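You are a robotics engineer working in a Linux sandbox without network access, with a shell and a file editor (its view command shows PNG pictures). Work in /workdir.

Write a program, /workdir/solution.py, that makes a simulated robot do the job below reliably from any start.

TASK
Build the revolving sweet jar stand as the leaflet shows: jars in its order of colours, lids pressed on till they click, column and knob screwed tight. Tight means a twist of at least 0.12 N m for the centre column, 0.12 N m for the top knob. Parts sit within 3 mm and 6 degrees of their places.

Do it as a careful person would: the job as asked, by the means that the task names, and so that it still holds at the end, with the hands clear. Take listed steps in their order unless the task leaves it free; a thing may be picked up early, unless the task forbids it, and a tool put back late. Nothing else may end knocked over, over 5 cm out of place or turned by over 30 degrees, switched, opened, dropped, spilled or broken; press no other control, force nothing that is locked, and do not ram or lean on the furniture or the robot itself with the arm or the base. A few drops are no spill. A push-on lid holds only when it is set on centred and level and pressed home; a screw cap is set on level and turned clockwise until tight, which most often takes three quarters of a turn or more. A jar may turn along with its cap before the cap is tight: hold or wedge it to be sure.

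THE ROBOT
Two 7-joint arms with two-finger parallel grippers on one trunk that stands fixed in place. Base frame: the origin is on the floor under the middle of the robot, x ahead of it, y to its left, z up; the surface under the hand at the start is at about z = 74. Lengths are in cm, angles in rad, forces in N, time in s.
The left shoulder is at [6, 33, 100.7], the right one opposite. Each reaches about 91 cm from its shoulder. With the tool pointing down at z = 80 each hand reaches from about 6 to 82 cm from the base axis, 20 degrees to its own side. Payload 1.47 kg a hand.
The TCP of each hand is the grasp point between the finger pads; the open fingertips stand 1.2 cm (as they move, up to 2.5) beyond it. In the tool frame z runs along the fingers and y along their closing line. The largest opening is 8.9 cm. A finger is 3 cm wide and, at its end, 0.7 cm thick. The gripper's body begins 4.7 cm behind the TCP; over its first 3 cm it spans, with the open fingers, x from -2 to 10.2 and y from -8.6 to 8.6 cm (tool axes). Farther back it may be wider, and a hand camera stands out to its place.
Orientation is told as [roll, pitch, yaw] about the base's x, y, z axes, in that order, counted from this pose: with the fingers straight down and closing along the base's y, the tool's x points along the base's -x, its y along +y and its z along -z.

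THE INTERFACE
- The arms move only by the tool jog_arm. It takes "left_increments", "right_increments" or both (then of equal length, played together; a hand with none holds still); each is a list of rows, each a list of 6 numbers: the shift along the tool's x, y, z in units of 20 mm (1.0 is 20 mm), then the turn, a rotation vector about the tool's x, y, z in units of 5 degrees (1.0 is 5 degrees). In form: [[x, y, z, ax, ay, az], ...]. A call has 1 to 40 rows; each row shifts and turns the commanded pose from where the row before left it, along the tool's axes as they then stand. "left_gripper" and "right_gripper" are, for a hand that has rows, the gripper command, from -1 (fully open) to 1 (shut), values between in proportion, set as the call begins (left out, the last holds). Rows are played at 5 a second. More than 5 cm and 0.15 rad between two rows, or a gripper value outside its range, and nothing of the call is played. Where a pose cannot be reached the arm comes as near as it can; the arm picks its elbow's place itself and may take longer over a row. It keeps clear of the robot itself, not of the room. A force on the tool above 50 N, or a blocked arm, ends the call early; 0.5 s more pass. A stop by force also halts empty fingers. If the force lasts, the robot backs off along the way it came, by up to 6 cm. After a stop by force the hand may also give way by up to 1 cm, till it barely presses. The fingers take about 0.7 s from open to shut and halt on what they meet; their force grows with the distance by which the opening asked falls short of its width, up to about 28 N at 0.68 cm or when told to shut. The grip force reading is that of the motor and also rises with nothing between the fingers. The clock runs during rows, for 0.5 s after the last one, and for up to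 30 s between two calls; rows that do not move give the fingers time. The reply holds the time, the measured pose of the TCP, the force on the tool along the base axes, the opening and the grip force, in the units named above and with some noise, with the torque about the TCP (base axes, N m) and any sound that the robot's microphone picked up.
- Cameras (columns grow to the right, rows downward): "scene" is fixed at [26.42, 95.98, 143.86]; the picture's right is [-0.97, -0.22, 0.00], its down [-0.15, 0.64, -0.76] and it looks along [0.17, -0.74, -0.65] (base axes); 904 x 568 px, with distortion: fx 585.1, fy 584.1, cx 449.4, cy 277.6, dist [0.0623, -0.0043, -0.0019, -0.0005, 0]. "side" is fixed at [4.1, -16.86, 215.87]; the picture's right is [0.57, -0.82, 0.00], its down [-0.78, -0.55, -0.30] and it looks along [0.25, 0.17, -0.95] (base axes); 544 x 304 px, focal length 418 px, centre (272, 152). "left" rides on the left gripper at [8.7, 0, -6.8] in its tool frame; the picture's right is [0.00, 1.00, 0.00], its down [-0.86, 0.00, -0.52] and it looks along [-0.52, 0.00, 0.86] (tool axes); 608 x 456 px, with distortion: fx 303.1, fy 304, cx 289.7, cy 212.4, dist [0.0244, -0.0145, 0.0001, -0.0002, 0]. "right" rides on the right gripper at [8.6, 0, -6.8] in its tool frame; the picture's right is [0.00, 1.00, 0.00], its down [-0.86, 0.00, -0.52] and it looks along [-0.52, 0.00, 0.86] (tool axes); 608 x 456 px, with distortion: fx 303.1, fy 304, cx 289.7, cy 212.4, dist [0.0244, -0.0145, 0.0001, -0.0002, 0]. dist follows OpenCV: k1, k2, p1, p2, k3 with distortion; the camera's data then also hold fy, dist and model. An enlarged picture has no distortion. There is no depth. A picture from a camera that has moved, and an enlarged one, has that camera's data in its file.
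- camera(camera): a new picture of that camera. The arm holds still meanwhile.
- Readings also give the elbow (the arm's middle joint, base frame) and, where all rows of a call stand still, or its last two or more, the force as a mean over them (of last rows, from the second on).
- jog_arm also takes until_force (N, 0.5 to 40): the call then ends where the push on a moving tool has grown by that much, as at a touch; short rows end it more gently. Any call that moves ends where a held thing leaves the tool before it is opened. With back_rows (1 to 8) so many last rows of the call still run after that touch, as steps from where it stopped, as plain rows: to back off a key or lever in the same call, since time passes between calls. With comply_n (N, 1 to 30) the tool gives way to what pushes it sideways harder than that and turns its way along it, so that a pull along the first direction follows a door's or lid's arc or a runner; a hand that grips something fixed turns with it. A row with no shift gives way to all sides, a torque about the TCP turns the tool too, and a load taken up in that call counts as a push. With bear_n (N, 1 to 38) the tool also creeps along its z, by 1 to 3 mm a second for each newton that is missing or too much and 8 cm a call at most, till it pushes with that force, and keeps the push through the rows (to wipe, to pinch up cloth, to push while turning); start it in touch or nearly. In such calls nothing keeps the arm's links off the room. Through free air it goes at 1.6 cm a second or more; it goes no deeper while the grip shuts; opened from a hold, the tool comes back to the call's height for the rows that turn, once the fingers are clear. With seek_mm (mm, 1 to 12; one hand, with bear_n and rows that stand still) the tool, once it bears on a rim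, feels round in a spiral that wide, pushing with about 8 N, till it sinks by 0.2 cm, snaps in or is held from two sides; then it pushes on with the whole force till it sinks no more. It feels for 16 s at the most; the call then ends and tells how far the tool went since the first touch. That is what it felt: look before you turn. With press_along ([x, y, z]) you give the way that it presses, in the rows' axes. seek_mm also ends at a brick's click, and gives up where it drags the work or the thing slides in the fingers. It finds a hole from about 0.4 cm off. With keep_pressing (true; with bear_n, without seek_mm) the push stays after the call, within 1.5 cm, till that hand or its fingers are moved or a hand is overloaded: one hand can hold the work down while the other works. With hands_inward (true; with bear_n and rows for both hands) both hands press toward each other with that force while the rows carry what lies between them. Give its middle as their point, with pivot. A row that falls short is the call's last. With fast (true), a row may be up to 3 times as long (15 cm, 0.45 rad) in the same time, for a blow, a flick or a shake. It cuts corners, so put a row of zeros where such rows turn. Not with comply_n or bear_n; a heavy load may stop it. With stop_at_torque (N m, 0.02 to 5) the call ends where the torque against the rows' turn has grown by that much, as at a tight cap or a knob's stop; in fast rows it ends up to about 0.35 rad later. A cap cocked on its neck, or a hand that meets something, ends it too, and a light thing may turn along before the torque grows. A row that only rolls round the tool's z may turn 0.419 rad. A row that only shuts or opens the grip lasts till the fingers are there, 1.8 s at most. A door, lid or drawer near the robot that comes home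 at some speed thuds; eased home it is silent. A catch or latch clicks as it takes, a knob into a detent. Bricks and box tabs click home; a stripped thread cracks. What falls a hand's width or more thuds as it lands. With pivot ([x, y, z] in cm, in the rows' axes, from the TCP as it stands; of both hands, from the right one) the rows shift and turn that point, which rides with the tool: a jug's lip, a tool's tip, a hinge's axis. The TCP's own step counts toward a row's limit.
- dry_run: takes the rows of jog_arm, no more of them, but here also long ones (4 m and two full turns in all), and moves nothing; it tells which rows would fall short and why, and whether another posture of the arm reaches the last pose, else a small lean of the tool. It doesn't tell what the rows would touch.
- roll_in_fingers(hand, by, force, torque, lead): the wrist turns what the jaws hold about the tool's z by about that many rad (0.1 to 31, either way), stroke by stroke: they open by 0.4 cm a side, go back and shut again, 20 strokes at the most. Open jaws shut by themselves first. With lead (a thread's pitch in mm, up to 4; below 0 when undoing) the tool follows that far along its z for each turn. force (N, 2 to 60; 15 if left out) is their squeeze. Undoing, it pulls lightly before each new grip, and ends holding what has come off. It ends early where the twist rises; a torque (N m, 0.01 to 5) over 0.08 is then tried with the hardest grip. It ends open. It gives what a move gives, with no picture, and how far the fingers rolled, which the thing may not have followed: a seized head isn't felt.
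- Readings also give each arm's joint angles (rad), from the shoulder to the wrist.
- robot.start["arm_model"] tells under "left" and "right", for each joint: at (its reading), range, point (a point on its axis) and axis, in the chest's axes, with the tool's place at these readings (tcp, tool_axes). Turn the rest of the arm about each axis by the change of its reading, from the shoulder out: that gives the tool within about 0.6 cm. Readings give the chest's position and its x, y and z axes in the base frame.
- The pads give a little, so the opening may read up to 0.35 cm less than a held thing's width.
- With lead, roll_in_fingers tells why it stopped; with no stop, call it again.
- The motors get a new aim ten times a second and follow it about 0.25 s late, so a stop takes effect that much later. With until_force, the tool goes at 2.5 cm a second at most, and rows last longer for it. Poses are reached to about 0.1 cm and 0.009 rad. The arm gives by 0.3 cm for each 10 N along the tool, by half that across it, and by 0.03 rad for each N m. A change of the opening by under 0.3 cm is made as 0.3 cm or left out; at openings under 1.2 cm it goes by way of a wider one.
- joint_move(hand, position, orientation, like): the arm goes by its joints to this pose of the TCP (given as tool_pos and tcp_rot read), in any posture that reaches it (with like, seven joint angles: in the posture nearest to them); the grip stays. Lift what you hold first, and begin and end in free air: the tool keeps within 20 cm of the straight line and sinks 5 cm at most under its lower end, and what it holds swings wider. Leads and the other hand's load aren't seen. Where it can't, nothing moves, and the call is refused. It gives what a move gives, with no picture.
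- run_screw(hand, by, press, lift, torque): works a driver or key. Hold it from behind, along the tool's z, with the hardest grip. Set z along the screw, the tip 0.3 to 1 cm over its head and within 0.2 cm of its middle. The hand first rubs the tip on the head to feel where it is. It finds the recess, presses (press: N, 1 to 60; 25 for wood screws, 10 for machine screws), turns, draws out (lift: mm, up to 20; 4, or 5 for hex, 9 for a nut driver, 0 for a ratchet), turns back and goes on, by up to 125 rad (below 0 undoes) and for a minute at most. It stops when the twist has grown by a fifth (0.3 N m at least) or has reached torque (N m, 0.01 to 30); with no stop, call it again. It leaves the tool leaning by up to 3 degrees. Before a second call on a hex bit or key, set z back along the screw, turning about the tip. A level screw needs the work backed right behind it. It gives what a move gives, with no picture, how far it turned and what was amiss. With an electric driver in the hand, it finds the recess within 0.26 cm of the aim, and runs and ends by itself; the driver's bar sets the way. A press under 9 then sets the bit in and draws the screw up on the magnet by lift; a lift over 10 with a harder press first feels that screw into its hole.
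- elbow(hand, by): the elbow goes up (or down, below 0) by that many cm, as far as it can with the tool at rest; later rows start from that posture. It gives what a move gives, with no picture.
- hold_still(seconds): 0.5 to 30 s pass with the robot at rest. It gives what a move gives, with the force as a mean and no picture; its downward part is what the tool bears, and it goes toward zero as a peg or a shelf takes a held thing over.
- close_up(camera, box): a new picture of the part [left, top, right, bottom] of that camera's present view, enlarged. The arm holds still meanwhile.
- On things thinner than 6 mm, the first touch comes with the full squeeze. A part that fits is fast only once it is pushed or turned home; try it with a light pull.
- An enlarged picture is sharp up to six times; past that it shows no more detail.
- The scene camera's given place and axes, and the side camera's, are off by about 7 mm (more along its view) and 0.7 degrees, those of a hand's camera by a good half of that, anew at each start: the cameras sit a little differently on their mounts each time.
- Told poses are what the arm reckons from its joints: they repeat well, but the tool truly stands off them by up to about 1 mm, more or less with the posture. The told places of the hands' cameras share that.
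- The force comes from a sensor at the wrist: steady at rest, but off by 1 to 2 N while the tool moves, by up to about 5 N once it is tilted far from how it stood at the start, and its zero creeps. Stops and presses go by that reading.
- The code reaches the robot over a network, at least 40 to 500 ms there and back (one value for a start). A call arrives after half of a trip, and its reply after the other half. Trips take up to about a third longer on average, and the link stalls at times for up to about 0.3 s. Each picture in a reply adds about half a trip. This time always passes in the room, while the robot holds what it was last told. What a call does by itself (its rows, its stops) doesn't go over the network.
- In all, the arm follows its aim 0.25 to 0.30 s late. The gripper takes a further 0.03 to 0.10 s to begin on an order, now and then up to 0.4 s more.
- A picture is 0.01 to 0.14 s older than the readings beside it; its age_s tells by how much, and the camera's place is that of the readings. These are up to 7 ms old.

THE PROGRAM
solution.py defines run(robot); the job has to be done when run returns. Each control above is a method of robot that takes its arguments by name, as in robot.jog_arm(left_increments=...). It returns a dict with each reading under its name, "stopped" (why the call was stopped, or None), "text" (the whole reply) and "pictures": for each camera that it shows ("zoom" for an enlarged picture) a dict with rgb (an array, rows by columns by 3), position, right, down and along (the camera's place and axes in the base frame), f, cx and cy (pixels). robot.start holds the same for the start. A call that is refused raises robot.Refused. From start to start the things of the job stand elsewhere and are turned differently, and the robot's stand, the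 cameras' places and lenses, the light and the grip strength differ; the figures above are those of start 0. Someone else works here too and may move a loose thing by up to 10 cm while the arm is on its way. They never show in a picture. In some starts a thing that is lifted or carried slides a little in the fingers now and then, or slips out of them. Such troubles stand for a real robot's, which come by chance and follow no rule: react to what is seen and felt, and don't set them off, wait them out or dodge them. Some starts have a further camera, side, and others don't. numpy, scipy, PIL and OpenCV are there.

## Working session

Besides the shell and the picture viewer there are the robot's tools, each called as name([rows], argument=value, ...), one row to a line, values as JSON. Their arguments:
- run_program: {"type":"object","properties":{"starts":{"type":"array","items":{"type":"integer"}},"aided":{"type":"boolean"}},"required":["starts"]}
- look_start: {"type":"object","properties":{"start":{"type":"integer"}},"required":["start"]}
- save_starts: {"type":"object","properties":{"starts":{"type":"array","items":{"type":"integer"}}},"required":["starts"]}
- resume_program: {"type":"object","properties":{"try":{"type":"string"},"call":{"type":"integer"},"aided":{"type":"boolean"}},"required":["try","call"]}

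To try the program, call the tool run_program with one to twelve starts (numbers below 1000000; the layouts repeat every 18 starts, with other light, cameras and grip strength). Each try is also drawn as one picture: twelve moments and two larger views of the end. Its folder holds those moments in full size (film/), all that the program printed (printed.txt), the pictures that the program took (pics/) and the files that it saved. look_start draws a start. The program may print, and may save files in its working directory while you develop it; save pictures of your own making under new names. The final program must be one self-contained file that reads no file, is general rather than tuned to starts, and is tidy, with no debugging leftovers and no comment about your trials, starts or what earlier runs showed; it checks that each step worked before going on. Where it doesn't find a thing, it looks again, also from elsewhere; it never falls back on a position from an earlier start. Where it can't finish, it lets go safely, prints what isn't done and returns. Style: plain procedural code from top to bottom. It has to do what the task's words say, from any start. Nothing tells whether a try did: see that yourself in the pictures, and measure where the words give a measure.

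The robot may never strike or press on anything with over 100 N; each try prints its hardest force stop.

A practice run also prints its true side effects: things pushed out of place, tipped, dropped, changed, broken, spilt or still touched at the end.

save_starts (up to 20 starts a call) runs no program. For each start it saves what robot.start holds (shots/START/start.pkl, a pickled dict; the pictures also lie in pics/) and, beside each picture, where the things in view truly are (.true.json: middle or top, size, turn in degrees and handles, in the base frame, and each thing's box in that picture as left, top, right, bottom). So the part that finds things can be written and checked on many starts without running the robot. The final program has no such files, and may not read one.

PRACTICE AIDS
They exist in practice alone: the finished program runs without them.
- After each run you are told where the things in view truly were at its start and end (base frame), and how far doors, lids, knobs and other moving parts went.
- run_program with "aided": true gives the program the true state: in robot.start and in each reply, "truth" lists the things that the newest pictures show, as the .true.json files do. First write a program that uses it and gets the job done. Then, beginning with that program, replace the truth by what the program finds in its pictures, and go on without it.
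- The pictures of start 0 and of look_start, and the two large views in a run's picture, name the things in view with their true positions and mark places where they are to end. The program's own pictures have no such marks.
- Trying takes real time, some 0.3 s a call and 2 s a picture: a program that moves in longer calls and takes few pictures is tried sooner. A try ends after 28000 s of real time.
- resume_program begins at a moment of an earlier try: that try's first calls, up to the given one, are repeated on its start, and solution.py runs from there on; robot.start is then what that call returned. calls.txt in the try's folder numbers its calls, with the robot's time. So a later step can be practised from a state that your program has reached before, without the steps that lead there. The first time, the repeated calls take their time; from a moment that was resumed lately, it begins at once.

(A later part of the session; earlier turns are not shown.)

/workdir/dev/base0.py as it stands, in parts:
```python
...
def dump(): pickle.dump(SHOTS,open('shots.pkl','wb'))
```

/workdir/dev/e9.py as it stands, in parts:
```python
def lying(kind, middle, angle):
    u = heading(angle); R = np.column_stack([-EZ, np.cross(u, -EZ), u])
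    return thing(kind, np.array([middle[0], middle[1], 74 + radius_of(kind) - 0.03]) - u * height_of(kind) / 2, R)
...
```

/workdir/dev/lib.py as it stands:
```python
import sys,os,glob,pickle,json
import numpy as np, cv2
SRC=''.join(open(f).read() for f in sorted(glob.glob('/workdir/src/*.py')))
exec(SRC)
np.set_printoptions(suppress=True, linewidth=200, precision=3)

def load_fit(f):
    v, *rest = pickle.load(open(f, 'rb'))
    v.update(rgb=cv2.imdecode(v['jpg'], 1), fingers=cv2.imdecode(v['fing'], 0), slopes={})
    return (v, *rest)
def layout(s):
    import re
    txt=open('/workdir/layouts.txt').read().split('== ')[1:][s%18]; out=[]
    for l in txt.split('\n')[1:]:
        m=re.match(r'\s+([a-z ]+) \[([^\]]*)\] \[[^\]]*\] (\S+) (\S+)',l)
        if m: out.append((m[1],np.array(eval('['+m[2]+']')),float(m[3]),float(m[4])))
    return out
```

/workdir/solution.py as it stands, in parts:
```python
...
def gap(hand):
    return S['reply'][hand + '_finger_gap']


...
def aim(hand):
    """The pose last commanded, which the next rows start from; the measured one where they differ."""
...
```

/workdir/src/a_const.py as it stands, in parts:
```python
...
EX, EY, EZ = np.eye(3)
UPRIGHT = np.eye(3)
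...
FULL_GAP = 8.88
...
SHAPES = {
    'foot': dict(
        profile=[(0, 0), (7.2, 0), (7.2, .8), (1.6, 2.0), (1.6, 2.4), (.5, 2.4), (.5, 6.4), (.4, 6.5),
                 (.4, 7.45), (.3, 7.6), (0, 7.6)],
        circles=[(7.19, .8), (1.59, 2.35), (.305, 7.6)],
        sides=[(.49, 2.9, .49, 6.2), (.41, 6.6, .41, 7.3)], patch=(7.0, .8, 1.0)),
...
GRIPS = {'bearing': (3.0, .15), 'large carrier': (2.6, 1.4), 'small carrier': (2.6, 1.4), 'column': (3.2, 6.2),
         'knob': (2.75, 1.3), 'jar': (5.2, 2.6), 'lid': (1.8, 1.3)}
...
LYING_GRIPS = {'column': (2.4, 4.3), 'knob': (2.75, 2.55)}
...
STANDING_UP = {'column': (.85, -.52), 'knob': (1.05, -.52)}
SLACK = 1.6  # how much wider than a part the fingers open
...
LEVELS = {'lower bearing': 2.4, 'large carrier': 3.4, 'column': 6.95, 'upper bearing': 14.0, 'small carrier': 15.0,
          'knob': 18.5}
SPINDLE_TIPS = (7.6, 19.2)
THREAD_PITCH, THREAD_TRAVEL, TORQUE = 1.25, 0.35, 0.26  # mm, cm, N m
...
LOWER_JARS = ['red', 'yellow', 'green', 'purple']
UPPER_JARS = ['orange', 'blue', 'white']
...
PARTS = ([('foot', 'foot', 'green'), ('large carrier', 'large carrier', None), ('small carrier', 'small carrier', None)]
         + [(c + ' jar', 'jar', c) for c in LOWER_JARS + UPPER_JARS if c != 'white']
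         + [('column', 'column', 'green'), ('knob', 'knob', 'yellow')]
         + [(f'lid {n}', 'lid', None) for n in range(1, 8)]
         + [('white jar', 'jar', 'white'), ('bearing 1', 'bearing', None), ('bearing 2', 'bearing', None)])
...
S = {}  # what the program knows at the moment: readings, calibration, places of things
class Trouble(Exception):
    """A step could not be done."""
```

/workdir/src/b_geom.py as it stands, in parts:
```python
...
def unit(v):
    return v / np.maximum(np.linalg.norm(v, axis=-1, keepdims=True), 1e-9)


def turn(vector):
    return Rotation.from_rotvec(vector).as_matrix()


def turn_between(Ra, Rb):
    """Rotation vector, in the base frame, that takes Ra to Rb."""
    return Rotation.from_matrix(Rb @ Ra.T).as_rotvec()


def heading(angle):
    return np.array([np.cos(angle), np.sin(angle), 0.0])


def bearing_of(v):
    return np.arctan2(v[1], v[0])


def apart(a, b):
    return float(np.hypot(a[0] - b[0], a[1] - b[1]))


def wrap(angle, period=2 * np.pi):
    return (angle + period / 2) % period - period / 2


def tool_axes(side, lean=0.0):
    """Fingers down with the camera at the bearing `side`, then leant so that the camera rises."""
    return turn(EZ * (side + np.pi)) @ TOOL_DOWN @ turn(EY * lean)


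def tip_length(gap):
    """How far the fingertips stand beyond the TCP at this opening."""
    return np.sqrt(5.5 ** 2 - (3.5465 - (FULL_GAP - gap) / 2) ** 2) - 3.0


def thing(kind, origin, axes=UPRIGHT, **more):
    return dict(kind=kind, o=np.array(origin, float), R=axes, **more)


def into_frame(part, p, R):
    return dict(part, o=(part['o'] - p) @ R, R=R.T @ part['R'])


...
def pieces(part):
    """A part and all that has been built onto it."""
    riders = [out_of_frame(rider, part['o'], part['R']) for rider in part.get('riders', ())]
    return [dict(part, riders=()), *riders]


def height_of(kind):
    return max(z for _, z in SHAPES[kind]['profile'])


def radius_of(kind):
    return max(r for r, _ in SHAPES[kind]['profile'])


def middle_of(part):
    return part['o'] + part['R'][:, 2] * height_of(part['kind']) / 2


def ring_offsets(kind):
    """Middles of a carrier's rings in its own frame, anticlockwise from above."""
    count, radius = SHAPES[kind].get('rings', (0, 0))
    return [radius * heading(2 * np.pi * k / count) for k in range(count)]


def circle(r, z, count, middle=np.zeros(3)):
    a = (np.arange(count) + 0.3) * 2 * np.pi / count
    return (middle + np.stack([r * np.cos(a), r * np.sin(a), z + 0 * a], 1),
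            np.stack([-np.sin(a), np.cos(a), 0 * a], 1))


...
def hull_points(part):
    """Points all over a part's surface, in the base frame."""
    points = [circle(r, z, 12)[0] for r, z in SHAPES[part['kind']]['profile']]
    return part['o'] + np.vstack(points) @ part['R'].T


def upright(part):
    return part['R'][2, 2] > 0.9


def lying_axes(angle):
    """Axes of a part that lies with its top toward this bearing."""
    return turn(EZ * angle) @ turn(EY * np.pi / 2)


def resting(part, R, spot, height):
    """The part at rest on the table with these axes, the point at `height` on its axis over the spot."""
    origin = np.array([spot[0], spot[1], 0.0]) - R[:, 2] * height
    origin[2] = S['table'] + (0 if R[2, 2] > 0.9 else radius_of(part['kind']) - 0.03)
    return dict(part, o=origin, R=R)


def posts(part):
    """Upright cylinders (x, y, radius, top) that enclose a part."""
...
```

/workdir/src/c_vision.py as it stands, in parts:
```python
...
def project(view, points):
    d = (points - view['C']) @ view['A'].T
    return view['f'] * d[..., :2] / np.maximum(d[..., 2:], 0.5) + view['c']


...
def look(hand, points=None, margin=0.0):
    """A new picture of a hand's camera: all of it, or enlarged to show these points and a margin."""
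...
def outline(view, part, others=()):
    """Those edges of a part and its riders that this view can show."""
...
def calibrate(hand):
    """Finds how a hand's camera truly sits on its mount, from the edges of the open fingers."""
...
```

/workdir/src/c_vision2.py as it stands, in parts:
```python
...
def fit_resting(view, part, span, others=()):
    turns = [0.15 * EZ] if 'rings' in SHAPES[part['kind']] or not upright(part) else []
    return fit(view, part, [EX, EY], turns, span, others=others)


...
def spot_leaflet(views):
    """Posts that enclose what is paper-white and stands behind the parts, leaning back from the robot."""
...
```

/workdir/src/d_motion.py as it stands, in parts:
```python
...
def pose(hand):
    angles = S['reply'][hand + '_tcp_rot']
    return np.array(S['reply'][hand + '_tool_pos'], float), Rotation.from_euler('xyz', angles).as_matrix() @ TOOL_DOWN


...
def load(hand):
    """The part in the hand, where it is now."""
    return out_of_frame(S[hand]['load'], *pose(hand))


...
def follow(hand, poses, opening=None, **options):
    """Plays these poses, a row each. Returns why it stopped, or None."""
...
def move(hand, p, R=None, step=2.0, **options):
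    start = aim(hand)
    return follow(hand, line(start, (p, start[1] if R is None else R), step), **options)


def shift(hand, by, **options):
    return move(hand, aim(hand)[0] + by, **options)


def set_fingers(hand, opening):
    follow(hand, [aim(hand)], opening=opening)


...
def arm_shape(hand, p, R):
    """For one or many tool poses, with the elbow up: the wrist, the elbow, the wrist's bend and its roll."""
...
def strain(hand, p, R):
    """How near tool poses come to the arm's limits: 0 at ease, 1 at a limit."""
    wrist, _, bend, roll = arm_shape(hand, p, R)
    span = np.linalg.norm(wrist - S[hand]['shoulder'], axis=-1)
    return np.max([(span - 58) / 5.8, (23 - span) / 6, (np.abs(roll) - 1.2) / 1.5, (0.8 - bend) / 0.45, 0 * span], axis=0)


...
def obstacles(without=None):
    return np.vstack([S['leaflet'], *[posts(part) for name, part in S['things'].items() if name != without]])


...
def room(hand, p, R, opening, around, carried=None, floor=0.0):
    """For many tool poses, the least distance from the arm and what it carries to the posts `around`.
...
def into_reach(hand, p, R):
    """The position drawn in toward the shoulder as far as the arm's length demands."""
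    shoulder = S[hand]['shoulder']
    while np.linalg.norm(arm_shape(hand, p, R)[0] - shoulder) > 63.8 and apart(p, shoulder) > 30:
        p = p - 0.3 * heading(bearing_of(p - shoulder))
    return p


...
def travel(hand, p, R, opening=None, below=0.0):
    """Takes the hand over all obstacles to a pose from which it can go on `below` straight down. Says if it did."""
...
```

```bash
cd /workdir && cat > src/e_search.py <<'E'


# ---------------------------------------------------------------- knowing where things are

def lookouts(round_number):
    """Places (hand, position, camera's side) from which the hands see the whole table; other ones each round."""
    out, height = (0, 12, -6)[round_number], S['table'] + (34, 29, 31)[round_number]
    for hand, x, y in (('right', 40, -2), ('right', 42, 22), ('left', 38, 38), ('left', 42, 12), ('left', 42, -12)):
        side = (np.pi / 2 if hand == 'left' else -np.pi / 2) * (1, 0.5, 0.1)[round_number]
        yield hand, (S[hand]['shoulder'] + [x + out, y, 0]) * [1, 1, 0] + height * EZ, side


def view_from(hand, p, side):
    """The wide picture from this place in a list; the list is empty where the hand can't get there."""
    R = tool_axes(side)
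    if not travel(hand, into_reach(hand, p, R), R, FULL_GAP):
        return []
    if 'offset' not in S[hand] and not any(calibrate(hand) > 0.45 for _ in range(2)):
        del S[hand]['offset']
        return []
    return [look(hand)]


def survey():
    """Finds all parts, the leaflet, and the stretch of table that the parts lie on."""
    views = []
    for round_number in range(3):
        for lookout in lookouts(round_number):
            views += view_from(*lookout)
        spot_missing(views)
        S['leaflet'] = spot_leaflet(views)
        if len(S['things']) == len(PARTS):
            break
    if len(S['things']) < 3:
        raise Trouble('the parts were not found')
    hull = cv2.convexHull(np.array([part['o'][:2] for part in S['things'].values()], np.float32))
    grid = [(x, y) for x in np.arange(10.0, 90, 2) for y in np.arange(-60.0, 100, 2)]
    S['ground'] = np.array([(*spot, cv2.pointPolygonTest(hull, spot, True)) for spot in grid])


def lose(part):
    S['things'].pop(part['name'], None)
    S['last seen'][part['name']] = middle_of(part)


def find(name):
    """The part as last seen. A lost one is sought near where it was, then all over the table."""
    places = []
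    if name in S['last seen']:
        spot = S['last seen'][name]
        hand = 'left' if spot[1] > -8 else 'right'
        for side in bearing_of(spot - S[hand]['shoulder']) + np.array([1.5, -1.5]):
            places.append((hand, (spot + 4 * heading(side)) * [1, 1, 0] + (S['table'] + 27) * EZ, side))
    for place in places + [lookout for n in range(3) for lookout in lookouts(n)]:
        if name in S['things']:
            break
        spot_missing(view_from(*place))
    if name not in S['things']:
        raise Trouble(f'the {name} was not found')
    return S['things'][name]


def neighbours(part):
    return [other for name, other in S['things'].items() if name != part['name'] and apart(other['o'], part['o']) < 25]


def seen(part):
    return part['score'] > (0.28 if part['kind'] == 'jar' else 0.4)


def inspect(hand, part):
    """A close look at a part on the table. Returns it as it is, or None where it is not there."""
    view = look(hand, hull_points(part), 2.5)
    found = fit_resting(view, part, 2.0, neighbours(part))
    if part['kind'] in LYING_GRIPS:
        middle = part['o'] + SHAPES[part['kind']]['patch'][1] * part['R'][:, 2]
        spot = view['C'] + (middle - view['C']) * (S['table'] - view['C'][2]) / (middle[2] - view['C'][2])
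        found = max(found, recognise(view, part, spot), key=lambda guess: guess['score'])
    if not seen(found):
        S['mistakes'] = [*S['mistakes'][-2:], part]
        lose(part)
        return None
    S['things'][part['name']] = found
    return found
E
cat > src/f_handle.py <<'E'


# ---------------------------------------------------------------- picking up and putting down

def grip_on(part, hand, side, lean=0.0, roll=0.0):
    """A way to take a part: the camera's side, the hand's lean, and its roll round a lying part."""
    if upright(part):
        width, tips = GRIPS[part['kind']]
        middle = spot = part['o'] + tips * EZ
    else:
        width, along = LYING_GRIPS[part['kind']]
        middle = part['o'] + along * part['R'][:, 2]
        spot = middle - (0.55 if roll else 0.9) * EZ
    R, tip, Q = tool_axes(side + lie_of(part), lean), tip_length(width) - 0.4, turn(roll * part['R'][:, 2])
    p = spot - R @ [-1.1 * np.clip(lean / 0.8, -1, 1), 0, tip]
    p[2] = spot[2] + 0.4 + tip * np.cos(lean) + 1.1 * abs(np.sin(lean))
    lift = max(posts(part)[:, 3].max() - spot[2] + 2.5, 9.0 if 'carrier' in part['kind'] else 6.0)
    return dict(hand=hand, way=(side, lean, roll), p=middle + Q @ (p - middle), R=Q @ R, lift=lift,
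                part=dict(part, R=Q @ part['R'], width=width), opening=width + (1.1 if roll else SLACK))


def lie_of(part):
    return 0.0 if upright(part) else bearing_of(part['R'][:, 2])


def costs(hand, poses, lift, opening, around, carried=None):
    """What it costs to go down into these poses from `lift` above; infinite where it can't be done."""
    p, R = (np.array(values) for values in zip(*poses))
    total = np.maximum(strain(hand, p, R), strain(hand, p + lift * EZ, R))
    can = total < 1
    total[~can] = np.inf
    if can.any():
        clear = room(hand, p[can], R[can], opening, around, carried)
        total[can] += np.where(clear > 0.4, 1.5 / np.clip(clear, 0.4, 4), np.inf)
    return total


def rated(grips, extra=0.0):
    """Those of these grips, all by one hand on one part, that can be done, each with its cost."""
    first = grips[0]
    total = costs(first['hand'], [(grip['p'], grip['R']) for grip in grips], first['lift'], first['opening'],
                  obstacles(first['part']['name']))
    return [dict(grip, cost=cost + extra) for grip, cost in zip(grips, total) if np.isfinite(cost)]


def final_grips(part, hand='left'):
    """Grips straight from above on an upright part; on a lying one, those that can stand it up."""
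    if upright(part):
        return rated([grip_on(part, hand, side) for side in np.arange(24) * np.pi / 12])
    return rated([grip_on(part, hand, np.pi * (lean > 0), lean) for lean in STANDING_UP[part['kind']]])


def all_grips(part):
    """Grips on a part, the best first; `next` tells what each is good for."""
    grips = [dict(grip, next='build' if upright(part) else 'stand up') for grip in final_grips(part)]
    if not upright(part):
        grips += [dict(grip, next='stand up', cost=grip['cost'] + 0.5) for grip in final_grips(part, 'right')]
    sides = np.arange(24) * np.pi / 12 if upright(part) else (0, np.pi)
    for hand in ('left', 'right'):
        for roll in (0,) if upright(part) else (0, .15, -.15, .3, -.3):
            for lean in (0, .15, -.15, .3, -.3, .45, -.45):
                ways = [grip_on(part, hand, side, lean, roll) for side in sides]
                grips += [dict(grip, next='move') for grip in rated(ways, 2.5 + 3 * abs(lean) + 6 * abs(roll))]
    for grip in grips:
        grip['cost'] += sum(np.linalg.norm(turn_between(R, grip['R'])) < 0.6 for R in S['failed grips'])
    return sorted(grips, key=lambda grip: grip['cost'])


def approach(name):
    """Brings a hand over the part and looks at it. Returns the grip, or None where it has to be planned anew."""
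    part = find(name)
    for grip in all_grips(part)[:6]:
        if travel(grip['hand'], grip['p'] + grip['lift'] * EZ, grip['R'], grip['opening'], grip['lift']):
            break
        S['failed grips'].append(grip['R'])
    else:
        raise Trouble(f'no hand can get at the {name}')
    found = inspect(grip['hand'], part)
    if not found or apart(found['o'], part['o']) > 1.2 or found['R'][:, 2] @ part['R'][:, 2] < 0.99:
        return None
    return dict(grip, **grip_on(found, grip['hand'], *grip['way']))


def pick_up(grip):
    hand, part = grip['hand'], grip['part']
    move(hand, grip['p'] + grip['lift'] * EZ, grip['R'])
    move(hand, grip['p'], step=0.5, until_force=5)
    reached = pose(hand)[0][2] < grip['p'][2] + 0.3
    if reached:
        set_fingers(hand, 0)
    widest = max(part['width'], GRIPS[part['kind']][0])
    if not (reached and part['width'] - 0.45 < gap(hand) < widest + 0.2):
        set_fingers(hand, grip['opening'])
        shift(hand, grip['lift'] * EZ)
        S['failed grips'].append(grip['R'])
        lose(part)
        raise Trouble(f"the {part['name']} was not where the fingers went")
    S[hand]['load'] = into_frame(S['things'].pop(part['name']) | part, *pose(hand))
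    shift(hand, 3 * EZ, step=1.0)


def check_load(hand):
    """Sees how the part sits in the fingers, since it may have slid."""
    part, R = load(hand), pose(hand)[1]
    view = look(hand, hull_points(part), 1.0)
    found = fit(view, part, [0.3 * R[:, 2], 0.03 * R[:, 1], 0.15 * R[:, 0]], [0.04 * R[:, 1]], 0.5)
    if seen(found):
        S[hand]['load'] = into_frame(found, *pose(hand))


def pose_for(hand, part):
    """The tool pose that brings the load to where this part is."""
    held = S[hand]['load']
    R = part['R'] @ held['R'].T
    return part['o'] - R @ held['o'], R


def levelled(part, standing):
    """The axes of a part turned the shortest way to stand, or to lie level with the hand above it."""
    if not standing:
        return lying_axes(bearing_of(part['R'][:, 2]))
    axis = np.cross(part['R'][:, 2], EZ)
    return turn(unit(axis) * np.arctan2(np.linalg.norm(axis), part['R'][2, 2])) @ part['R']


def resting_places(hand, standing):
    """Free places for the load, the best first: in good reach of the left hand and with room round them."""
    part, around = load(hand), obstacles()
    size = radius_of(part['kind']) if standing else height_of(part['kind']) / 2
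    spots = S['ground'][S['ground'][:, 2] > size - 2, :2]
    free = (np.linalg.norm(spots[:, None] - around[:, :2], axis=2) - around[:, 2]).min(1) - size
    left, own = (np.linalg.norm(spots - S[arm]['shoulder'][:2], axis=1) for arm in ('left', hand))
    cost = (np.clip(8 - free, 0, None) / 3 + np.clip(abs(left - 46) - 16, 0, None) / 2 + np.clip(own - 64, 0, None)
            + np.linalg.norm(spots - part['o'][:2], axis=1) / 80 + 99 * (free < 1.5))
    places = []
    while cost.min() < 99 and len(places) < 24 * 16:
        best = cost.argmin()
        there = [resting(part, turn(yaw * EZ) @ levelled(part, standing), spots[best], height_of(part['kind']) / 2)
                 for yaw in np.arange(24) * np.pi / 12]
        more = costs(hand, [pose_for(hand, place) for place in there], 8.0, part['width'] + SLACK, around, S[hand]['load'])
        places += [(cost[best] + extra + abs(wrap(n * np.pi / 12)) / 10, place)
                   for n, (extra, place) in enumerate(zip(more, there))]
        cost[np.linalg.norm(spots - spots[best], axis=1) < 5] = 99
    places = sorted([place for place in places if np.isfinite(place[0])], key=lambda place: place[0])[:60]
    if not standing:
        places = [(cost + min([grip['cost'] for grip in final_grips(place)], default=20), place) for cost, place in places]
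    return [place for _, place in sorted(places, key=lambda place: place[0])]


def lower(hand, part, beyond, entry=0.0):
    """Lowers the load to where this part is, slowly at the end and at the height `entry`. Says how high it stays."""
    p, R = pose_for(hand, part)
    heights = [aim(hand)[0][2] - p[2]]
    while heights[-1] > -beyond:
        slow = min(abs(heights[-1] - entry + 0.2), abs(heights[-1])) < 1.0
        heights.append(max(heights[-1] - (0.2 if slow else 0.5), -beyond))
    move(hand, p + heights[0] * EZ, R)
    follow(hand, [(p + height * EZ, R) for height in heights[1:]], until_force=4)
    return load(hand)['o'][2] - part['o'][2]


def let_go(hand, rise):
    opening, S[hand]['load'] = gap(hand) + SLACK + 0.4, None
    set_fingers(hand, opening)
    shift(hand, rise * EZ)


def put_down(hand, standing):
    """Sets the load on a free piece of table, standing or lying."""
    for place in resting_places(hand, standing)[:30:3]:
        p, R = pose_for(hand, place)
        if not travel(hand, p + 3 * EZ, R, below=3):
            continue
        check_load(hand)
        place = resting(load(hand), levelled(load(hand), standing), middle_of(place), height_of(place['kind']) / 2)
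        if lower(hand, place, 0.4) < 0.6:
            let_go(hand, max(posts(place)[:, 3].max() - p[2] + 5, 4))
            S['things'][place['name']] = place
            return
        shift(hand, 4 * EZ)
    raise Trouble(f"there is no free place for the {load(hand)['name']}")


def take(name):
    """Gets the part upright into the left hand, by way of standing it up or moving it nearer where need be."""
    for _ in range(9):
        grip = approach(name)
        if grip:
            pick_up(grip)
            if grip['next'] == 'build':
                return
            put_down(grip['hand'], upright(grip['part']) or grip['next'] == 'stand up')
    raise Trouble(f'the {name} could not be taken')
E
cat > src/g_build.py <<'E'


# ---------------------------------------------------------------- building

def easiest(kind):
    """The name of the unused part of this kind that is easiest to take."""
    names = [name for name, its_kind, _ in PARTS if its_kind == kind and name not in S['used']]
    return min(names, key=lambda name: min([grip['cost'] for grip in final_grips(S['things'][name])], default=9)
               if name in S['things'] else 99)


def stand_parts():
    return [name for name in S['things'] if name == 'foot' or name in S['used']]


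def sight(guide, swing=0.12):
    """Looks at the foot or a carrier with all that is on it, and brings the whole stand up to date."""
    part = S['things'][guide]
    others = neighbours(part) + ([load('left')] if S['left']['load'] else [])
    view = look('left', np.vstack([hull_points(piece) for piece in pieces(part)]), 0.5)
    if guide == 'foot':
        found = fit(view, part, [EX, EY], (), 1.0, others=others)
    else:
        found = fit(view, part, [0.1 * EX, 0.1 * EY], [0.15 * EZ, 0.04 * EX, 0.04 * EY], 0.5, swing, others)
    if not seen(found):
        return False
    for name in stand_parts():
        S['things'][name]['o'] = S['things'][name]['o'] + (middle_of(found) - middle_of(part)) * [1, 1, 0]
    S['things'][guide] = found
    return True


def find_foot():
    """Looks at the bare foot from close by, which also tells the table's height."""
    for side in (0.0, 1.2, -1.2, 0.6):
        foot = find('foot')
        R = tool_axes(bearing_of(foot['o'] - S['left']['shoulder']) + side)
        if travel('left', foot['o'] + 16 * EZ, R) and inspect('left', foot):
            view = look('left', hull_points(S['things']['foot']), 0.5)
            foot = fit(view, S['things']['foot'], [EX, EY, EZ], (), 0.5, others=neighbours(foot))
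            S['table'] = foot['o'][2]
            for part in S['things'].values():
                part.update(resting(part, part['R'], part['o'], 0))
            S['things']['foot'] = foot
            return
    raise Trouble('the foot was not found')


def hover_over(seat, lift):
    """Carries the load to `lift` above its seat, with the hand turned to where it has most room."""
    part, around = load('left'), obstacles()
    yaws = np.arange(-18, 18) * np.pi / 18
    poses = [pose_for('left', dict(o=seat, R=turn(yaw * EZ) @ levelled(part, True))) for yaw in yaws]
    around = around[around[:, 3] > seat[2] + GRIPS[part['kind']][1]]
    total = costs('left', poses, lift, part['width'] + SLACK, around) + np.abs(yaws) / 20
    for n in np.argsort(total)[:8]:
        if np.isfinite(total[n]) and travel('left', poses[n][0] + lift * EZ, poses[n][1], below=lift):
            return
    raise Trouble(f"the {part['name']} can't be brought to its place")


def set_in(name, guide, seat_of, entry, play):
    """Takes a part and lowers it onto its seat, which it enters `entry` higher up. It stays in the fingers."""
    take(name)
    hover_over(seat_of(), entry + 2.5)
    for _ in range(3):
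        check_load('left')
        if 'carrier' not in name and not sight(guide):
            raise Trouble('the stand is not where it was')
        seat = dict(o=seat_of(), R=levelled(load('left'), True))
        above = lower('left', seat, 0.3 + play, entry)
        if above < 0.25:
            return
        shift('left', (entry + 2.5 - above) * EZ)
    raise Trouble(f'the {name} does not go into its place')


def built_on(base, part):
    S['used'].append(part['name'])
    base = S['things'][base]
    base['riders'] = [*base.get('riders', ()), into_frame(part, base['o'], base['R'])]


def on_axis(level):
    return S['things']['foot']['o'] + LEVELS[level] * EZ


def thread_on(name, level, guide):
    """Lowers a part over the spindle onto its level. Returns it as it sits there."""
    entry = min(tip for tip in SPINDLE_TIPS if tip > LEVELS[level]) - LEVELS[level]
    set_in(name, guide, lambda: on_axis(level), entry, 0.0)
    return dict(load('left'), o=on_axis(level), R=levelled(load('left'), True))


def add_bearing(level):
    bearing = thread_on(easiest('bearing'), level, 'foot')
    built_on('foot', bearing)
    let_go('left', 9)
    sight('foot')


def add_carrier(name):
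    S['things'][name] = thread_on(name, name, 'foot')
    S['used'].append(name)
    let_go('left', 10)
    sight(name)


def add_screw(name, guide):
    part = thread_on(name, name, guide)
    S['left']['load'], turned = None, 0.0
    for _ in range(3):
        reply = act('roll_in_fingers', hand='left', by=31, lead=THREAD_PITCH, torque=TORQUE, force=15)
        turned += reply['fingers rolled']
        if reply['stopped']:
            break
    built_on('foot', dict(part, o=part['o'] - THREAD_TRAVEL * EZ, R=UPRIGHT))
    let_go('left', 9)
    sight(guide, np.pi / SHAPES[guide]['rings'][0])


def add_jar(name, carrier, ring):
    def seat_of():
        base = S['things'][carrier]
        return base['o'] + base['R'] @ (ring_offsets(carrier)[ring] + 0.3 * EZ)

    set_in(name, carrier, seat_of, 0.9, 0.6)
    built_on(carrier, dict(load('left'), o=seat_of(), R=S['things'][carrier]['R']))
    let_go('left', 8)
    sight(carrier)


def add_lid(carrier, ring):
    def seat_of():
        base = S['things'][carrier]
        return base['o'] + base['R'] @ (ring_offsets(carrier)[ring] + 5.8 * EZ)

    S['clicked'] = False
    set_in(easiest('lid'), carrier, seat_of, 0.7, 0.6)
    built_on(carrier, dict(load('left'), o=seat_of(), R=S['things'][carrier]['R']))
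    let_go('left', 4)
    sight(carrier)
    touch = seat_of() + S['things'][carrier]['R'][:, 2] * height_of('lid') + tip_length(0) * EZ
    set_fingers('left', 0)
    move('left', touch + 1.0 * EZ)
    move('left', touch - 1.2 * EZ, step=0.2, until_force=3)
    for push in (20, 30, 38):
        if not S['clicked']:
            follow('left', [aim('left')] * 8, bear_n=push)
    shift('left', 4 * EZ)
    if not S['clicked']:
        print('no click', carrier, ring)


def recover():
    """Frees both hands after a step that went wrong."""
    for hand in ('left', 'right'):
        if S[hand]['load']:
            put_down(hand, upright(load(hand)))


def steps():
    """The leaflet's steps in their order: what is done, and how."""
    def tier(carrier, colours):
        return ([(f'the {colour} jar', add_jar, colour + ' jar', carrier, n) for n, colour in enumerate(colours)]
                + [(f'the lid of the {colour} jar', add_lid, carrier, n) for n, colour in enumerate(colours)])

    return [('finding the parts', survey), ('finding the foot', find_foot),
            ('the lower bearing', add_bearing, 'lower bearing'), ('the large carrier', add_carrier, 'large carrier'),
            ('the column', add_screw, 'column', 'large carrier'), *tier('large carrier', LOWER_JARS),
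            ('the upper bearing', add_bearing, 'upper bearing'), ('the small carrier', add_carrier, 'small carrier'),
            ('the knob', add_screw, 'knob', 'small carrier'), *tier('small carrier', UPPER_JARS)]


def do(step, *arguments):
    """Does a step, with new tries where it goes wrong. Says if it got done."""
    S['failed grips'] = []
    for _ in range(5):
        try:
            recover()
            step(*arguments)
            return True
        except (Trouble, S['robot'].Refused) as trouble:
            print('Trouble:', trouble)
    return False


def run(robot):
    S.clear()
    S.update({'robot': robot, 'reply': robot.start, 'table': 74.0, 'things': {}, 'used': [], 'mistakes': [],
              'last seen': {}, 'leaflet': np.zeros((0, 4)), 'clicked': False})
    for hand in ('left', 'right'):
        shoulder = robot.start['arm_model'][hand]['point'][0] @ np.array(robot.start['chest axes'])
        S[hand] = dict(shoulder=robot.start['chest position'] + shoulder, load=None, parked=False)
    to_do = steps()
    while to_do and do(*to_do[0][1:]):
        to_do.pop(0)
    do(park, 'left')
    print('Not done: ' + ', '.join(step[0] for step in to_do) if to_do else 'The stand is built.')
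E
cat > dev/debug.py <<'E'


# ======================= DEV ONLY
import pickle, time, traceback
np.set_printoptions(suppress=True, linewidth=200, precision=2)
DBG = dict(n=0, calls=0, truth=[], quiet=0, t0=time.time())
_act, _fit, _hand_view, _run, _do, _spot, _recognise = act, fit, hand_view, run, do, spot_missing, recognise
LOG = open('log.txt', 'w')
def log(*a): print('[%d|%.0fs]' % (DBG['calls'], S['reply']['time_s']), *a, file=LOG, flush=True)
class Counted:
    def __init__(s, r): s._r = r
    def __getattr__(s, n):
        v = getattr(s._r, n)
        if n in ('start', 'Refused'): return v
        def f(**k):
            DBG['calls'] += 1
            r = v(**k)
            if r.get('truth'): DBG['truth'] = r['truth']
            if n == 'dry_run' and any('fall short' in key for key in r): log('DRY', r['text'][:300])
            return r
        return f
def act(control, **k):
    r = _act(control, **k)
    h = k.get('hand') or ('left' if 'left_increments' in k else 'right')
    skip = ('time_s', 'left_', 'right_', 'chest', 'left joints allow', 'right joints allow')
    extra = [l for l in r['text'].split('\n') if l and not l.startswith(skip)]
    opts = {a.replace(h + '_', ''): round(b, 2) for a, b in k.items() if 'increments' not in a and a != 'hand'}
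    w, e, bend, roll = arm_shape(h, *pose(h))
    log(control[:4], h[0], len(k.get(h + '_increments', [])), opts or '', r[h + '_tool_pos'], r[h + '_tcp_rot'], 'F', r[h + '_force'], 'gap', r[h + '_finger_gap'], 'q7 %.2f/%.2f' % (r[h + '_joint angles'][6], roll), 'el %.0f/%.0f' % (r[h + '_elbow'][2], e[2]), extra or '')
    return r
def hand_view(hand, picture):
    v = _hand_view(hand, picture); v['call'] = DBG['calls']
    return v
def overlay(view, parts, others=()):
    im = view['rgb'][:, :, ::-1].copy()
    for part, col in parts:
        for u in project(view, outline(view, part, others)[0]):
            cv2.circle(im, tuple(int(a) for a in np.round(u * 8)), 7, col, -1, cv2.LINE_AA, 3)
    return im
def true_error(part):
    key = {'large carrier': 'large', 'small carrier': 'small', 'jar': 'sweet jar'}.get(part['kind'], part['kind'])
    c = [t for t in DBG['truth'] if key in t['name']]
    if not c: return ''
    t = min(c, key=lambda t: np.linalg.norm(t['centre'] - middle_of(part)))
    return 'ERR %s tilt %s yaw %s' % (middle_of(part) - t['centre'], t.get('tilt'), t.get('yaw'))
def fit(view, part, shifts, turns=(), span=1.0, swing=0.0, others=(), pivot=None):
    r = _fit(view, part, shifts, turns, span, swing, others, pivot)
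    if DBG['quiet']: return r
    DBG['n'] += 1
    name = 'f%03d_c%d_%s' % (DBG['n'], view.get('call', 0), part['kind'].replace(' ', ''))
    log('fit', name, 'o', r['o'], 'd', r['o'] - part['o'], 'axis', r['R'][:, 2], 'yaw %.1f' % np.degrees(bearing_of(r['R'][:, 0])), 'score %.2f' % r['score'], true_error(r))
    im = overlay(view, [(r, (255, 0, 0))], others); cv2.putText(im, '%s %.2f' % (name, r['score']), (5, 20), 0, .6, (0, 0, 255), 2)
    cv2.imwrite(name + '.jpg', im, [cv2.IMWRITE_JPEG_QUALITY, 80])
    pickle.dump((dict({k: v for k, v in view.items() if k not in ('rgb', 'slopes', 'fingers')}, gap=gap(view['hand']), truth=DBG['truth'], jpg=cv2.imencode('.jpg', view['rgb'], [cv2.IMWRITE_JPEG_QUALITY, 95])[1], fing=cv2.imencode('.png', view['fingers'])[1]), part, shifts, turns, span, swing, others, pivot, r), open(name + '.pkl', 'wb'))
    return r
def recognise(view, part, spot):
    DBG['quiet'] += 1; r = _recognise(view, part, spot); DBG['quiet'] -= 1
    if not DBG['quiet']: log('recognise', r['o'], r['R'][:, 2], 'score %.2f' % r['score'])
    return r
def spot_missing(views):
    before = set(S['things'])
    DBG['quiet'] += 1; _spot(views); DBG['quiet'] -= 1
    log('SPOTTED', ' | '.join('%s %.0f,%.0f %.2f' % (n, *p['o'][:2], p['score']) for n, p in S['things'].items() if n not in before), 'MISSING', [n for n, _, _ in PARTS if n not in S['things'] and n not in S['used']])
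    for v in views:
        pickle.dump({k: x for k, x in v.items() if k != 'slopes'}, open('w%03d.pkl' % v['call'], 'wb')) if len(views) == 1 else None
_pick_up = pick_up
def pick_up(grip):
    log('GRIP', grip['part']['name'], grip['hand'], np.array(grip['way']), grip['next'], 'cost %.2f' % grip['cost'])
    _pick_up(grip)
def do(step, *a):
    log('STEP', step.__name__, a, 'real %.0fs cpu %.0fs' % (time.time() - DBG['t0'], time.process_time()))
    pickle.dump(({k: v for k, v in S.items() if k not in ('robot', 'reply')}, DBG['calls']), open('state_%04d.pkl' % DBG['calls'], 'wb'))
    def wrapped(*a):
        try: step(*a)
        except Exception as e:
            log('TROUBLE', repr(e)); raise
    return _do(wrapped, *a)
def run(robot):
    _run(Counted(robot))
    log('END real %.0fs' % (time.time() - DBG['t0']))
E
cat > dev/t_plan.py <<'E'
exec(open('dev/lib.py').read())
import time
def setup(s):
    S.clear(); S.update({'table':74.0,'things':{},'used':[],'failed grips':[],'leaflet':np.zeros((0,4))})
    for h,y in (('left',33),('right',-33)): S[h]=dict(shoulder=np.array([6,y,100.7]),load=None)
    key={'centre column':'column','jar lid':'lid','jar stand foot':'foot','large jar carrier':'large carrier','small jar carrier':'small carrier','thrust bearing':'bearing','top knob':'knob'}
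    for i,(n,c,yaw,tilt) in enumerate(layout(s)):
        k=key.get(n,'jar'); R=lying_axes(np.radians(yaw-(90 if k=='knob' else 0))) if tilt>45 else UPRIGHT
        nm=n[:3]+str(i) if k in('jar','lid','bearing') else k
        S['things'][nm]=resting(thing(k,c,name=nm),R,c,height_of(k)/2)
for s in range(18):
    setup(s); out=[]; t=time.time()
    for n,p in list(S['things'].items()):
        if n=='foot': continue
        G=all_grips(p)
        if not G: out.append('NONE '+n); continue
        g=G[0]
        if g['next']!='build' or g['cost']>1.5: out.append('%s:%s %s %.2f/%.2f c%.1f'%(n[:4],g['hand'][0],g['next'][0],g['way'][1],g['way'][2],g['cost']))
    print(s,'%.1fs'%(time.time()-t),' | '.join(out))
E
python3 --version; python3 dev/t_plan.py
```

```text
Python 3.13.15
0 1.4s blu0:r m 0.00/0.00 c3.3 | knob:l s -0.52/0.00 c0.7
1 1.6s colu:l s -0.52/0.00 c0.6 | jar3:l m -0.45/0.00 c4.2 | knob:r s -0.52/0.00 c1.2 | whi1:r m 0.00/0.00 c3.5
2 1.7s colu:l s -0.52/0.00 c0.9 | smal:r m 0.00/0.00 c3.0 | thr1:l m 0.15/0.00 c3.9 | knob:l m 0.00/0.00 c3.9 | whi1:r m 0.00/0.00 c3.0
3 1.5s colu:l s 0.85/0.00 c1.3 | jar4:l m 0.30/0.00 c4.0 | knob:l s -0.52/0.00 c1.2 | whi1:r m 0.00/0.00 c3.4
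4 1.5s colu:l s -0.52/0.00 c0.6 | knob:r s -0.52/0.00 c1.9
5 1.6s colu:l s 0.85/0.00 c1.0 | red9:l m 0.30/0.00 c4.4 | thr1:r m 0.00/0.00 c2.9 | knob:l s -0.52/0.00 c1.5 | yel1:r m 0.00/0.00 c3.2
6 1.7s colu:r s 0.85/0.00 c1.4 | jar3:r m 0.00/0.00 c2.9 | ora7:l m -0.30/0.00 c4.0 | pur8:r m 0.00/0.00 c3.6 | knob:l s 1.05/0.00 c1.8 | whi1:r m 0.00/0.00 c3.3
7 1.5s blu0:r m 0.00/0.00 c3.2 | colu:l s -0.52/0.00 c1.1 | jar3:r m 0.00/0.00 c2.9 | ora7:l m -0.30/0.00 c3.9 | knob:l s 1.05/0.00 c1.6 | whi1:r m 0.00/0.00 c3.6
8 1.6s colu:l m 0.00/0.15 c5.6 | knob:l s -0.52/0.00 c2.0
9 1.7s colu:l s -0.52/0.00 c1.2 | thr1:l b 0.00/0.00 c2.1 | knob:l s -0.52/0.00 c0.7
10 1.6s colu:l s -0.52/0.00 c1.0 | pur8:r m 0.00/0.00 c3.3 | knob:l m 0.00/0.00 c3.7
11 1.3s colu:l s 0.85/0.00 c1.3 | pur8:r m 0.15/0.00 c3.7 | thr1:r m 0.15/0.00 c3.9 | knob:l s 1.05/0.00 c1.4 | whi1:r m 0.00/0.00 c3.0
12 1.3s blu0:r m 0.00/0.00 c3.2 | jar3:r m 0.00/0.00 c3.2 | knob:r s -0.52/0.00 c1.4
13 1.3s colu:l s -0.52/0.00 c1.5 | pur8:r m -0.15/0.00 c3.5 | thr1:l m 0.15/0.00 c3.8 | knob:r s 1.05/0.00 c2.7 | whi1:r m 0.00/0.00 c3.3
14 1.3s colu:l m 0.00/-0.30 c5.3 | pur8:r m 0.00/0.00 c3.6 | thr1:r m 0.00/0.00 c3.5 | knob:r m 0.15/0.00 c3.7 | whi1:r m 0.00/0.00 c3.2
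15 1.3s colu:l s 0.85/0.00 c1.1 | pur8:r m 0.00/0.00 c2.9 | thr1:l m 0.15/0.00 c3.8 | knob:r m 0.30/0.00 c4.2
16 1.3s colu:l s -0.52/0.00 c1.1 | knob:l m 0.00/0.00 c3.0
17 1.3s blu0:r m 0.00/0.00 c2.9 | colu:l m 0.00/0.00 c2.9 | knob:l s -0.52/0.00 c1.8 | whi1:r m 0.00/0.00 c3.1
```

```bash
cd /workdir && cat src/*.py dev/debug.py > solution.py && python3 -m pyflakes solution.py 2>/dev/null | head; python3 -c "import ast;ast.parse(open('solution.py').read())"
```

```text
(no output)
```

run_program(starts=[0,1], aided=true)

```text
start 0: the program ran to its end; ended at 777 s after 417 calls; force stops 0; side effects: none; picture: runs/017_start0/film.png
truly, at the start (base frame, cm): jar stand foot middle [46.5, 16.5, 77.8], turned -102.0 degrees; thrust bearing middle [66.9, 23.0, 74.5], turned -74.0 degrees; large jar carrier middle [47.5, 39.1, 75.5], turned -96.0 degrees; red sweet jar middle [50.2, 61.9, 77.1], turned 146.0 degrees; yellow sweet jar middle [42.4, -10.6, 77.1], turned -84.0 degrees; green sweet jar middle [41.3, 55.4, 77.1], turned 166.0 degrees; purple sweet jar middle [30.4, -32.6, 77.1], turned 35.0 degrees; thrust bearing middle [44.5, 2.7, 74.5], turned 79.0 degrees; small jar carrier middle [56.5, -10.9, 75.5], turned 96.0 degrees; orange sweet jar middle [30.7, 37.8, 77.1], turned -112.0 degrees; blue sweet jar middle [53.7, -29.5, 77.1], turned -105.0 degrees; white sweet jar middle [30.1, -12.9, 77.1], turned -152.0 degrees; centre column middle [58.3, 21.0, 80.3], turned -90.0 degrees; top knob middle [60.6, 13.3, 75.3], turned -28.0 degrees; jar lid middle [66.2, 32.1, 75.3], turned -67.0 degrees; jar lid middle [32.5, 21.7, 75.3], turned 115.0 degrees
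truly, at the end (base frame, cm): jar stand foot middle [46.5, 16.5, 77.8], turned -102.0 degrees; thrust bearing middle [46.5, 16.5, 76.9], turned -47.0 degrees; large jar carrier middle [46.5, 16.5, 79.0], turned -116.0 degrees; red sweet jar middle [52.3, 18.6, 80.8], turned 137.0 degrees; yellow sweet jar middle [44.5, 22.4, 80.8], turned 64.0 degrees; green sweet jar middle [49.2, 57.1, 76.6], turned 102.0 degrees; purple sweet jar middle [30.4, -32.6, 77.1], turned 35.0 degrees; thrust bearing middle [44.5, 2.7, 74.5], turned 79.0 degrees; small jar carrier middle [56.5, -10.9, 75.5], turned 96.0 degrees; orange sweet jar middle [30.7, 37.8, 77.1], turned -112.0 degrees; blue sweet jar middle [53.7, -29.5, 77.1], turned -105.0 degrees; white sweet jar middle [30.1, -12.9, 77.1], turned -152.0 degrees; centre column middle [46.5, 16.5, 86.9], turned -86.0 degrees; top knob middle [60.6, 13.3, 75.3], turned -28.0 degrees; jar lid middle [66.2, 32.1, 75.3], turned -67.0 degrees; jar lid middle [32.5, 21.7, 75.3], turned 115.0 degrees
Trouble: the column slipped out of the fingers
Trouble: the green jar slipped out of the fingers
Trouble: the green jar was not found
Trouble: the green jar was not found
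Trouble: the green jar was not found
Trouble: the green jar was not found
Not done: the green jar, the purple jar, the lid of the red jar, the lid of the yellow jar, the lid of the green jar, the lid of the purple jar, the upper bearing, the small carrier, the knob, the orange jar, the blue jar, the white jar, the lid of the orange jar, the lid of the blue jar, the lid of the white jar

start 1: the program ran to its end; ended at 546 s after 270 calls; force stops 0; side effects: none; picture: runs/017_start1/film.png
truly, at the start (base frame, cm): jar stand foot middle [40.1, 21.6, 77.8], turned -93.0 degrees; thrust bearing middle [64.7, 35.5, 74.5], turned 47.0 degrees; large jar carrier middle [43.8, 46.4, 75.5], turned -89.0 degrees; red sweet jar middle [26.0, 75.2, 77.1], turned 38.0 degrees; yellow sweet jar middle [28.0, -5.1, 77.1], turned -88.0 degrees; green sweet jar middle [28.1, 49.2, 77.1], turned -69.0 degrees; purple sweet jar middle [44.7, -17.0, 77.1], turned 156.0 degrees; thrust bearing middle [55.7, -13.2, 74.5], turned 59.0 degrees; small jar carrier middle [46.2, -0.5, 75.5], turned -86.0 degrees; orange sweet jar middle [36.8, 61.8, 77.1], turned -47.0 degrees; blue sweet jar middle [31.1, -21.4, 77.1], turned -91.0 degrees; white sweet jar middle [45.0, -26.9, 77.1], turned 75.0 degrees; centre column middle [55.1, 21.0, 75.6], turned 74.0 degrees; top knob middle [61.4, -5.5, 75.3], turned 26.0 degrees; jar lid middle [65.1, 63.3, 75.3], turned 121.0 degrees; jar lid middle [26.4, 39.6, 75.3], turned 20.0 degrees
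truly, at the end (base frame, cm): jar stand foot middle [40.1, 21.6, 77.8], turned -94.0 degrees; thrust bearing middle [40.1, 21.6, 76.9], turned 45.0 degrees; large jar carrier middle [40.1, 21.6, 79.0], turned -89.0 degrees; red sweet jar middle [44.5, 26.2, 80.7], turned 88.0 degrees; yellow sweet jar middle [62.0, 50.0, 77.1], turned -23.0 degrees; green sweet jar middle [28.1, 49.2, 77.1], turned -69.0 degrees; purple sweet jar middle [44.7, -17.0, 77.1], turned 156.0 degrees; thrust bearing middle [55.7, -13.2, 74.5], turned 59.0 degrees; small jar carrier middle [46.2, -0.5, 75.5], turned -86.0 degrees; orange sweet jar middle [36.8, 61.8, 77.1], turned -47.0 degrees; blue sweet jar middle [31.1, -21.4, 77.1], turned -91.0 degrees; white sweet jar middle [45.0, -26.9, 77.1], turned 75.0 degrees; centre column middle [40.1, 21.6, 86.9], turned -107.0 degrees; top knob middle [61.4, -5.5, 75.3], turned 26.0 degrees; jar lid middle [65.1, 63.3, 75.3], turned 121.0 degrees; jar lid middle [26.4, 39.6, 75.3], turned 20.0 degrees
Trouble: the yellow jar does not go into its place
Trouble: the yellow jar does not go into its place
Trouble: the yellow jar does not go into its place
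Trouble: the yellow jar does not go into its place
Trouble: the yellow jar does not go into its place
Not done: the yellow jar, the green jar, the purple jar, the lid of the red jar, the lid of the yellow jar, the lid of the green jar, the lid of the purple jar, the upper bearing, the small carrier, the knob, the orange jar, the blue jar, the white jar, the lid of the orange jar, the lid of the blue jar, the lid of the white jar
```

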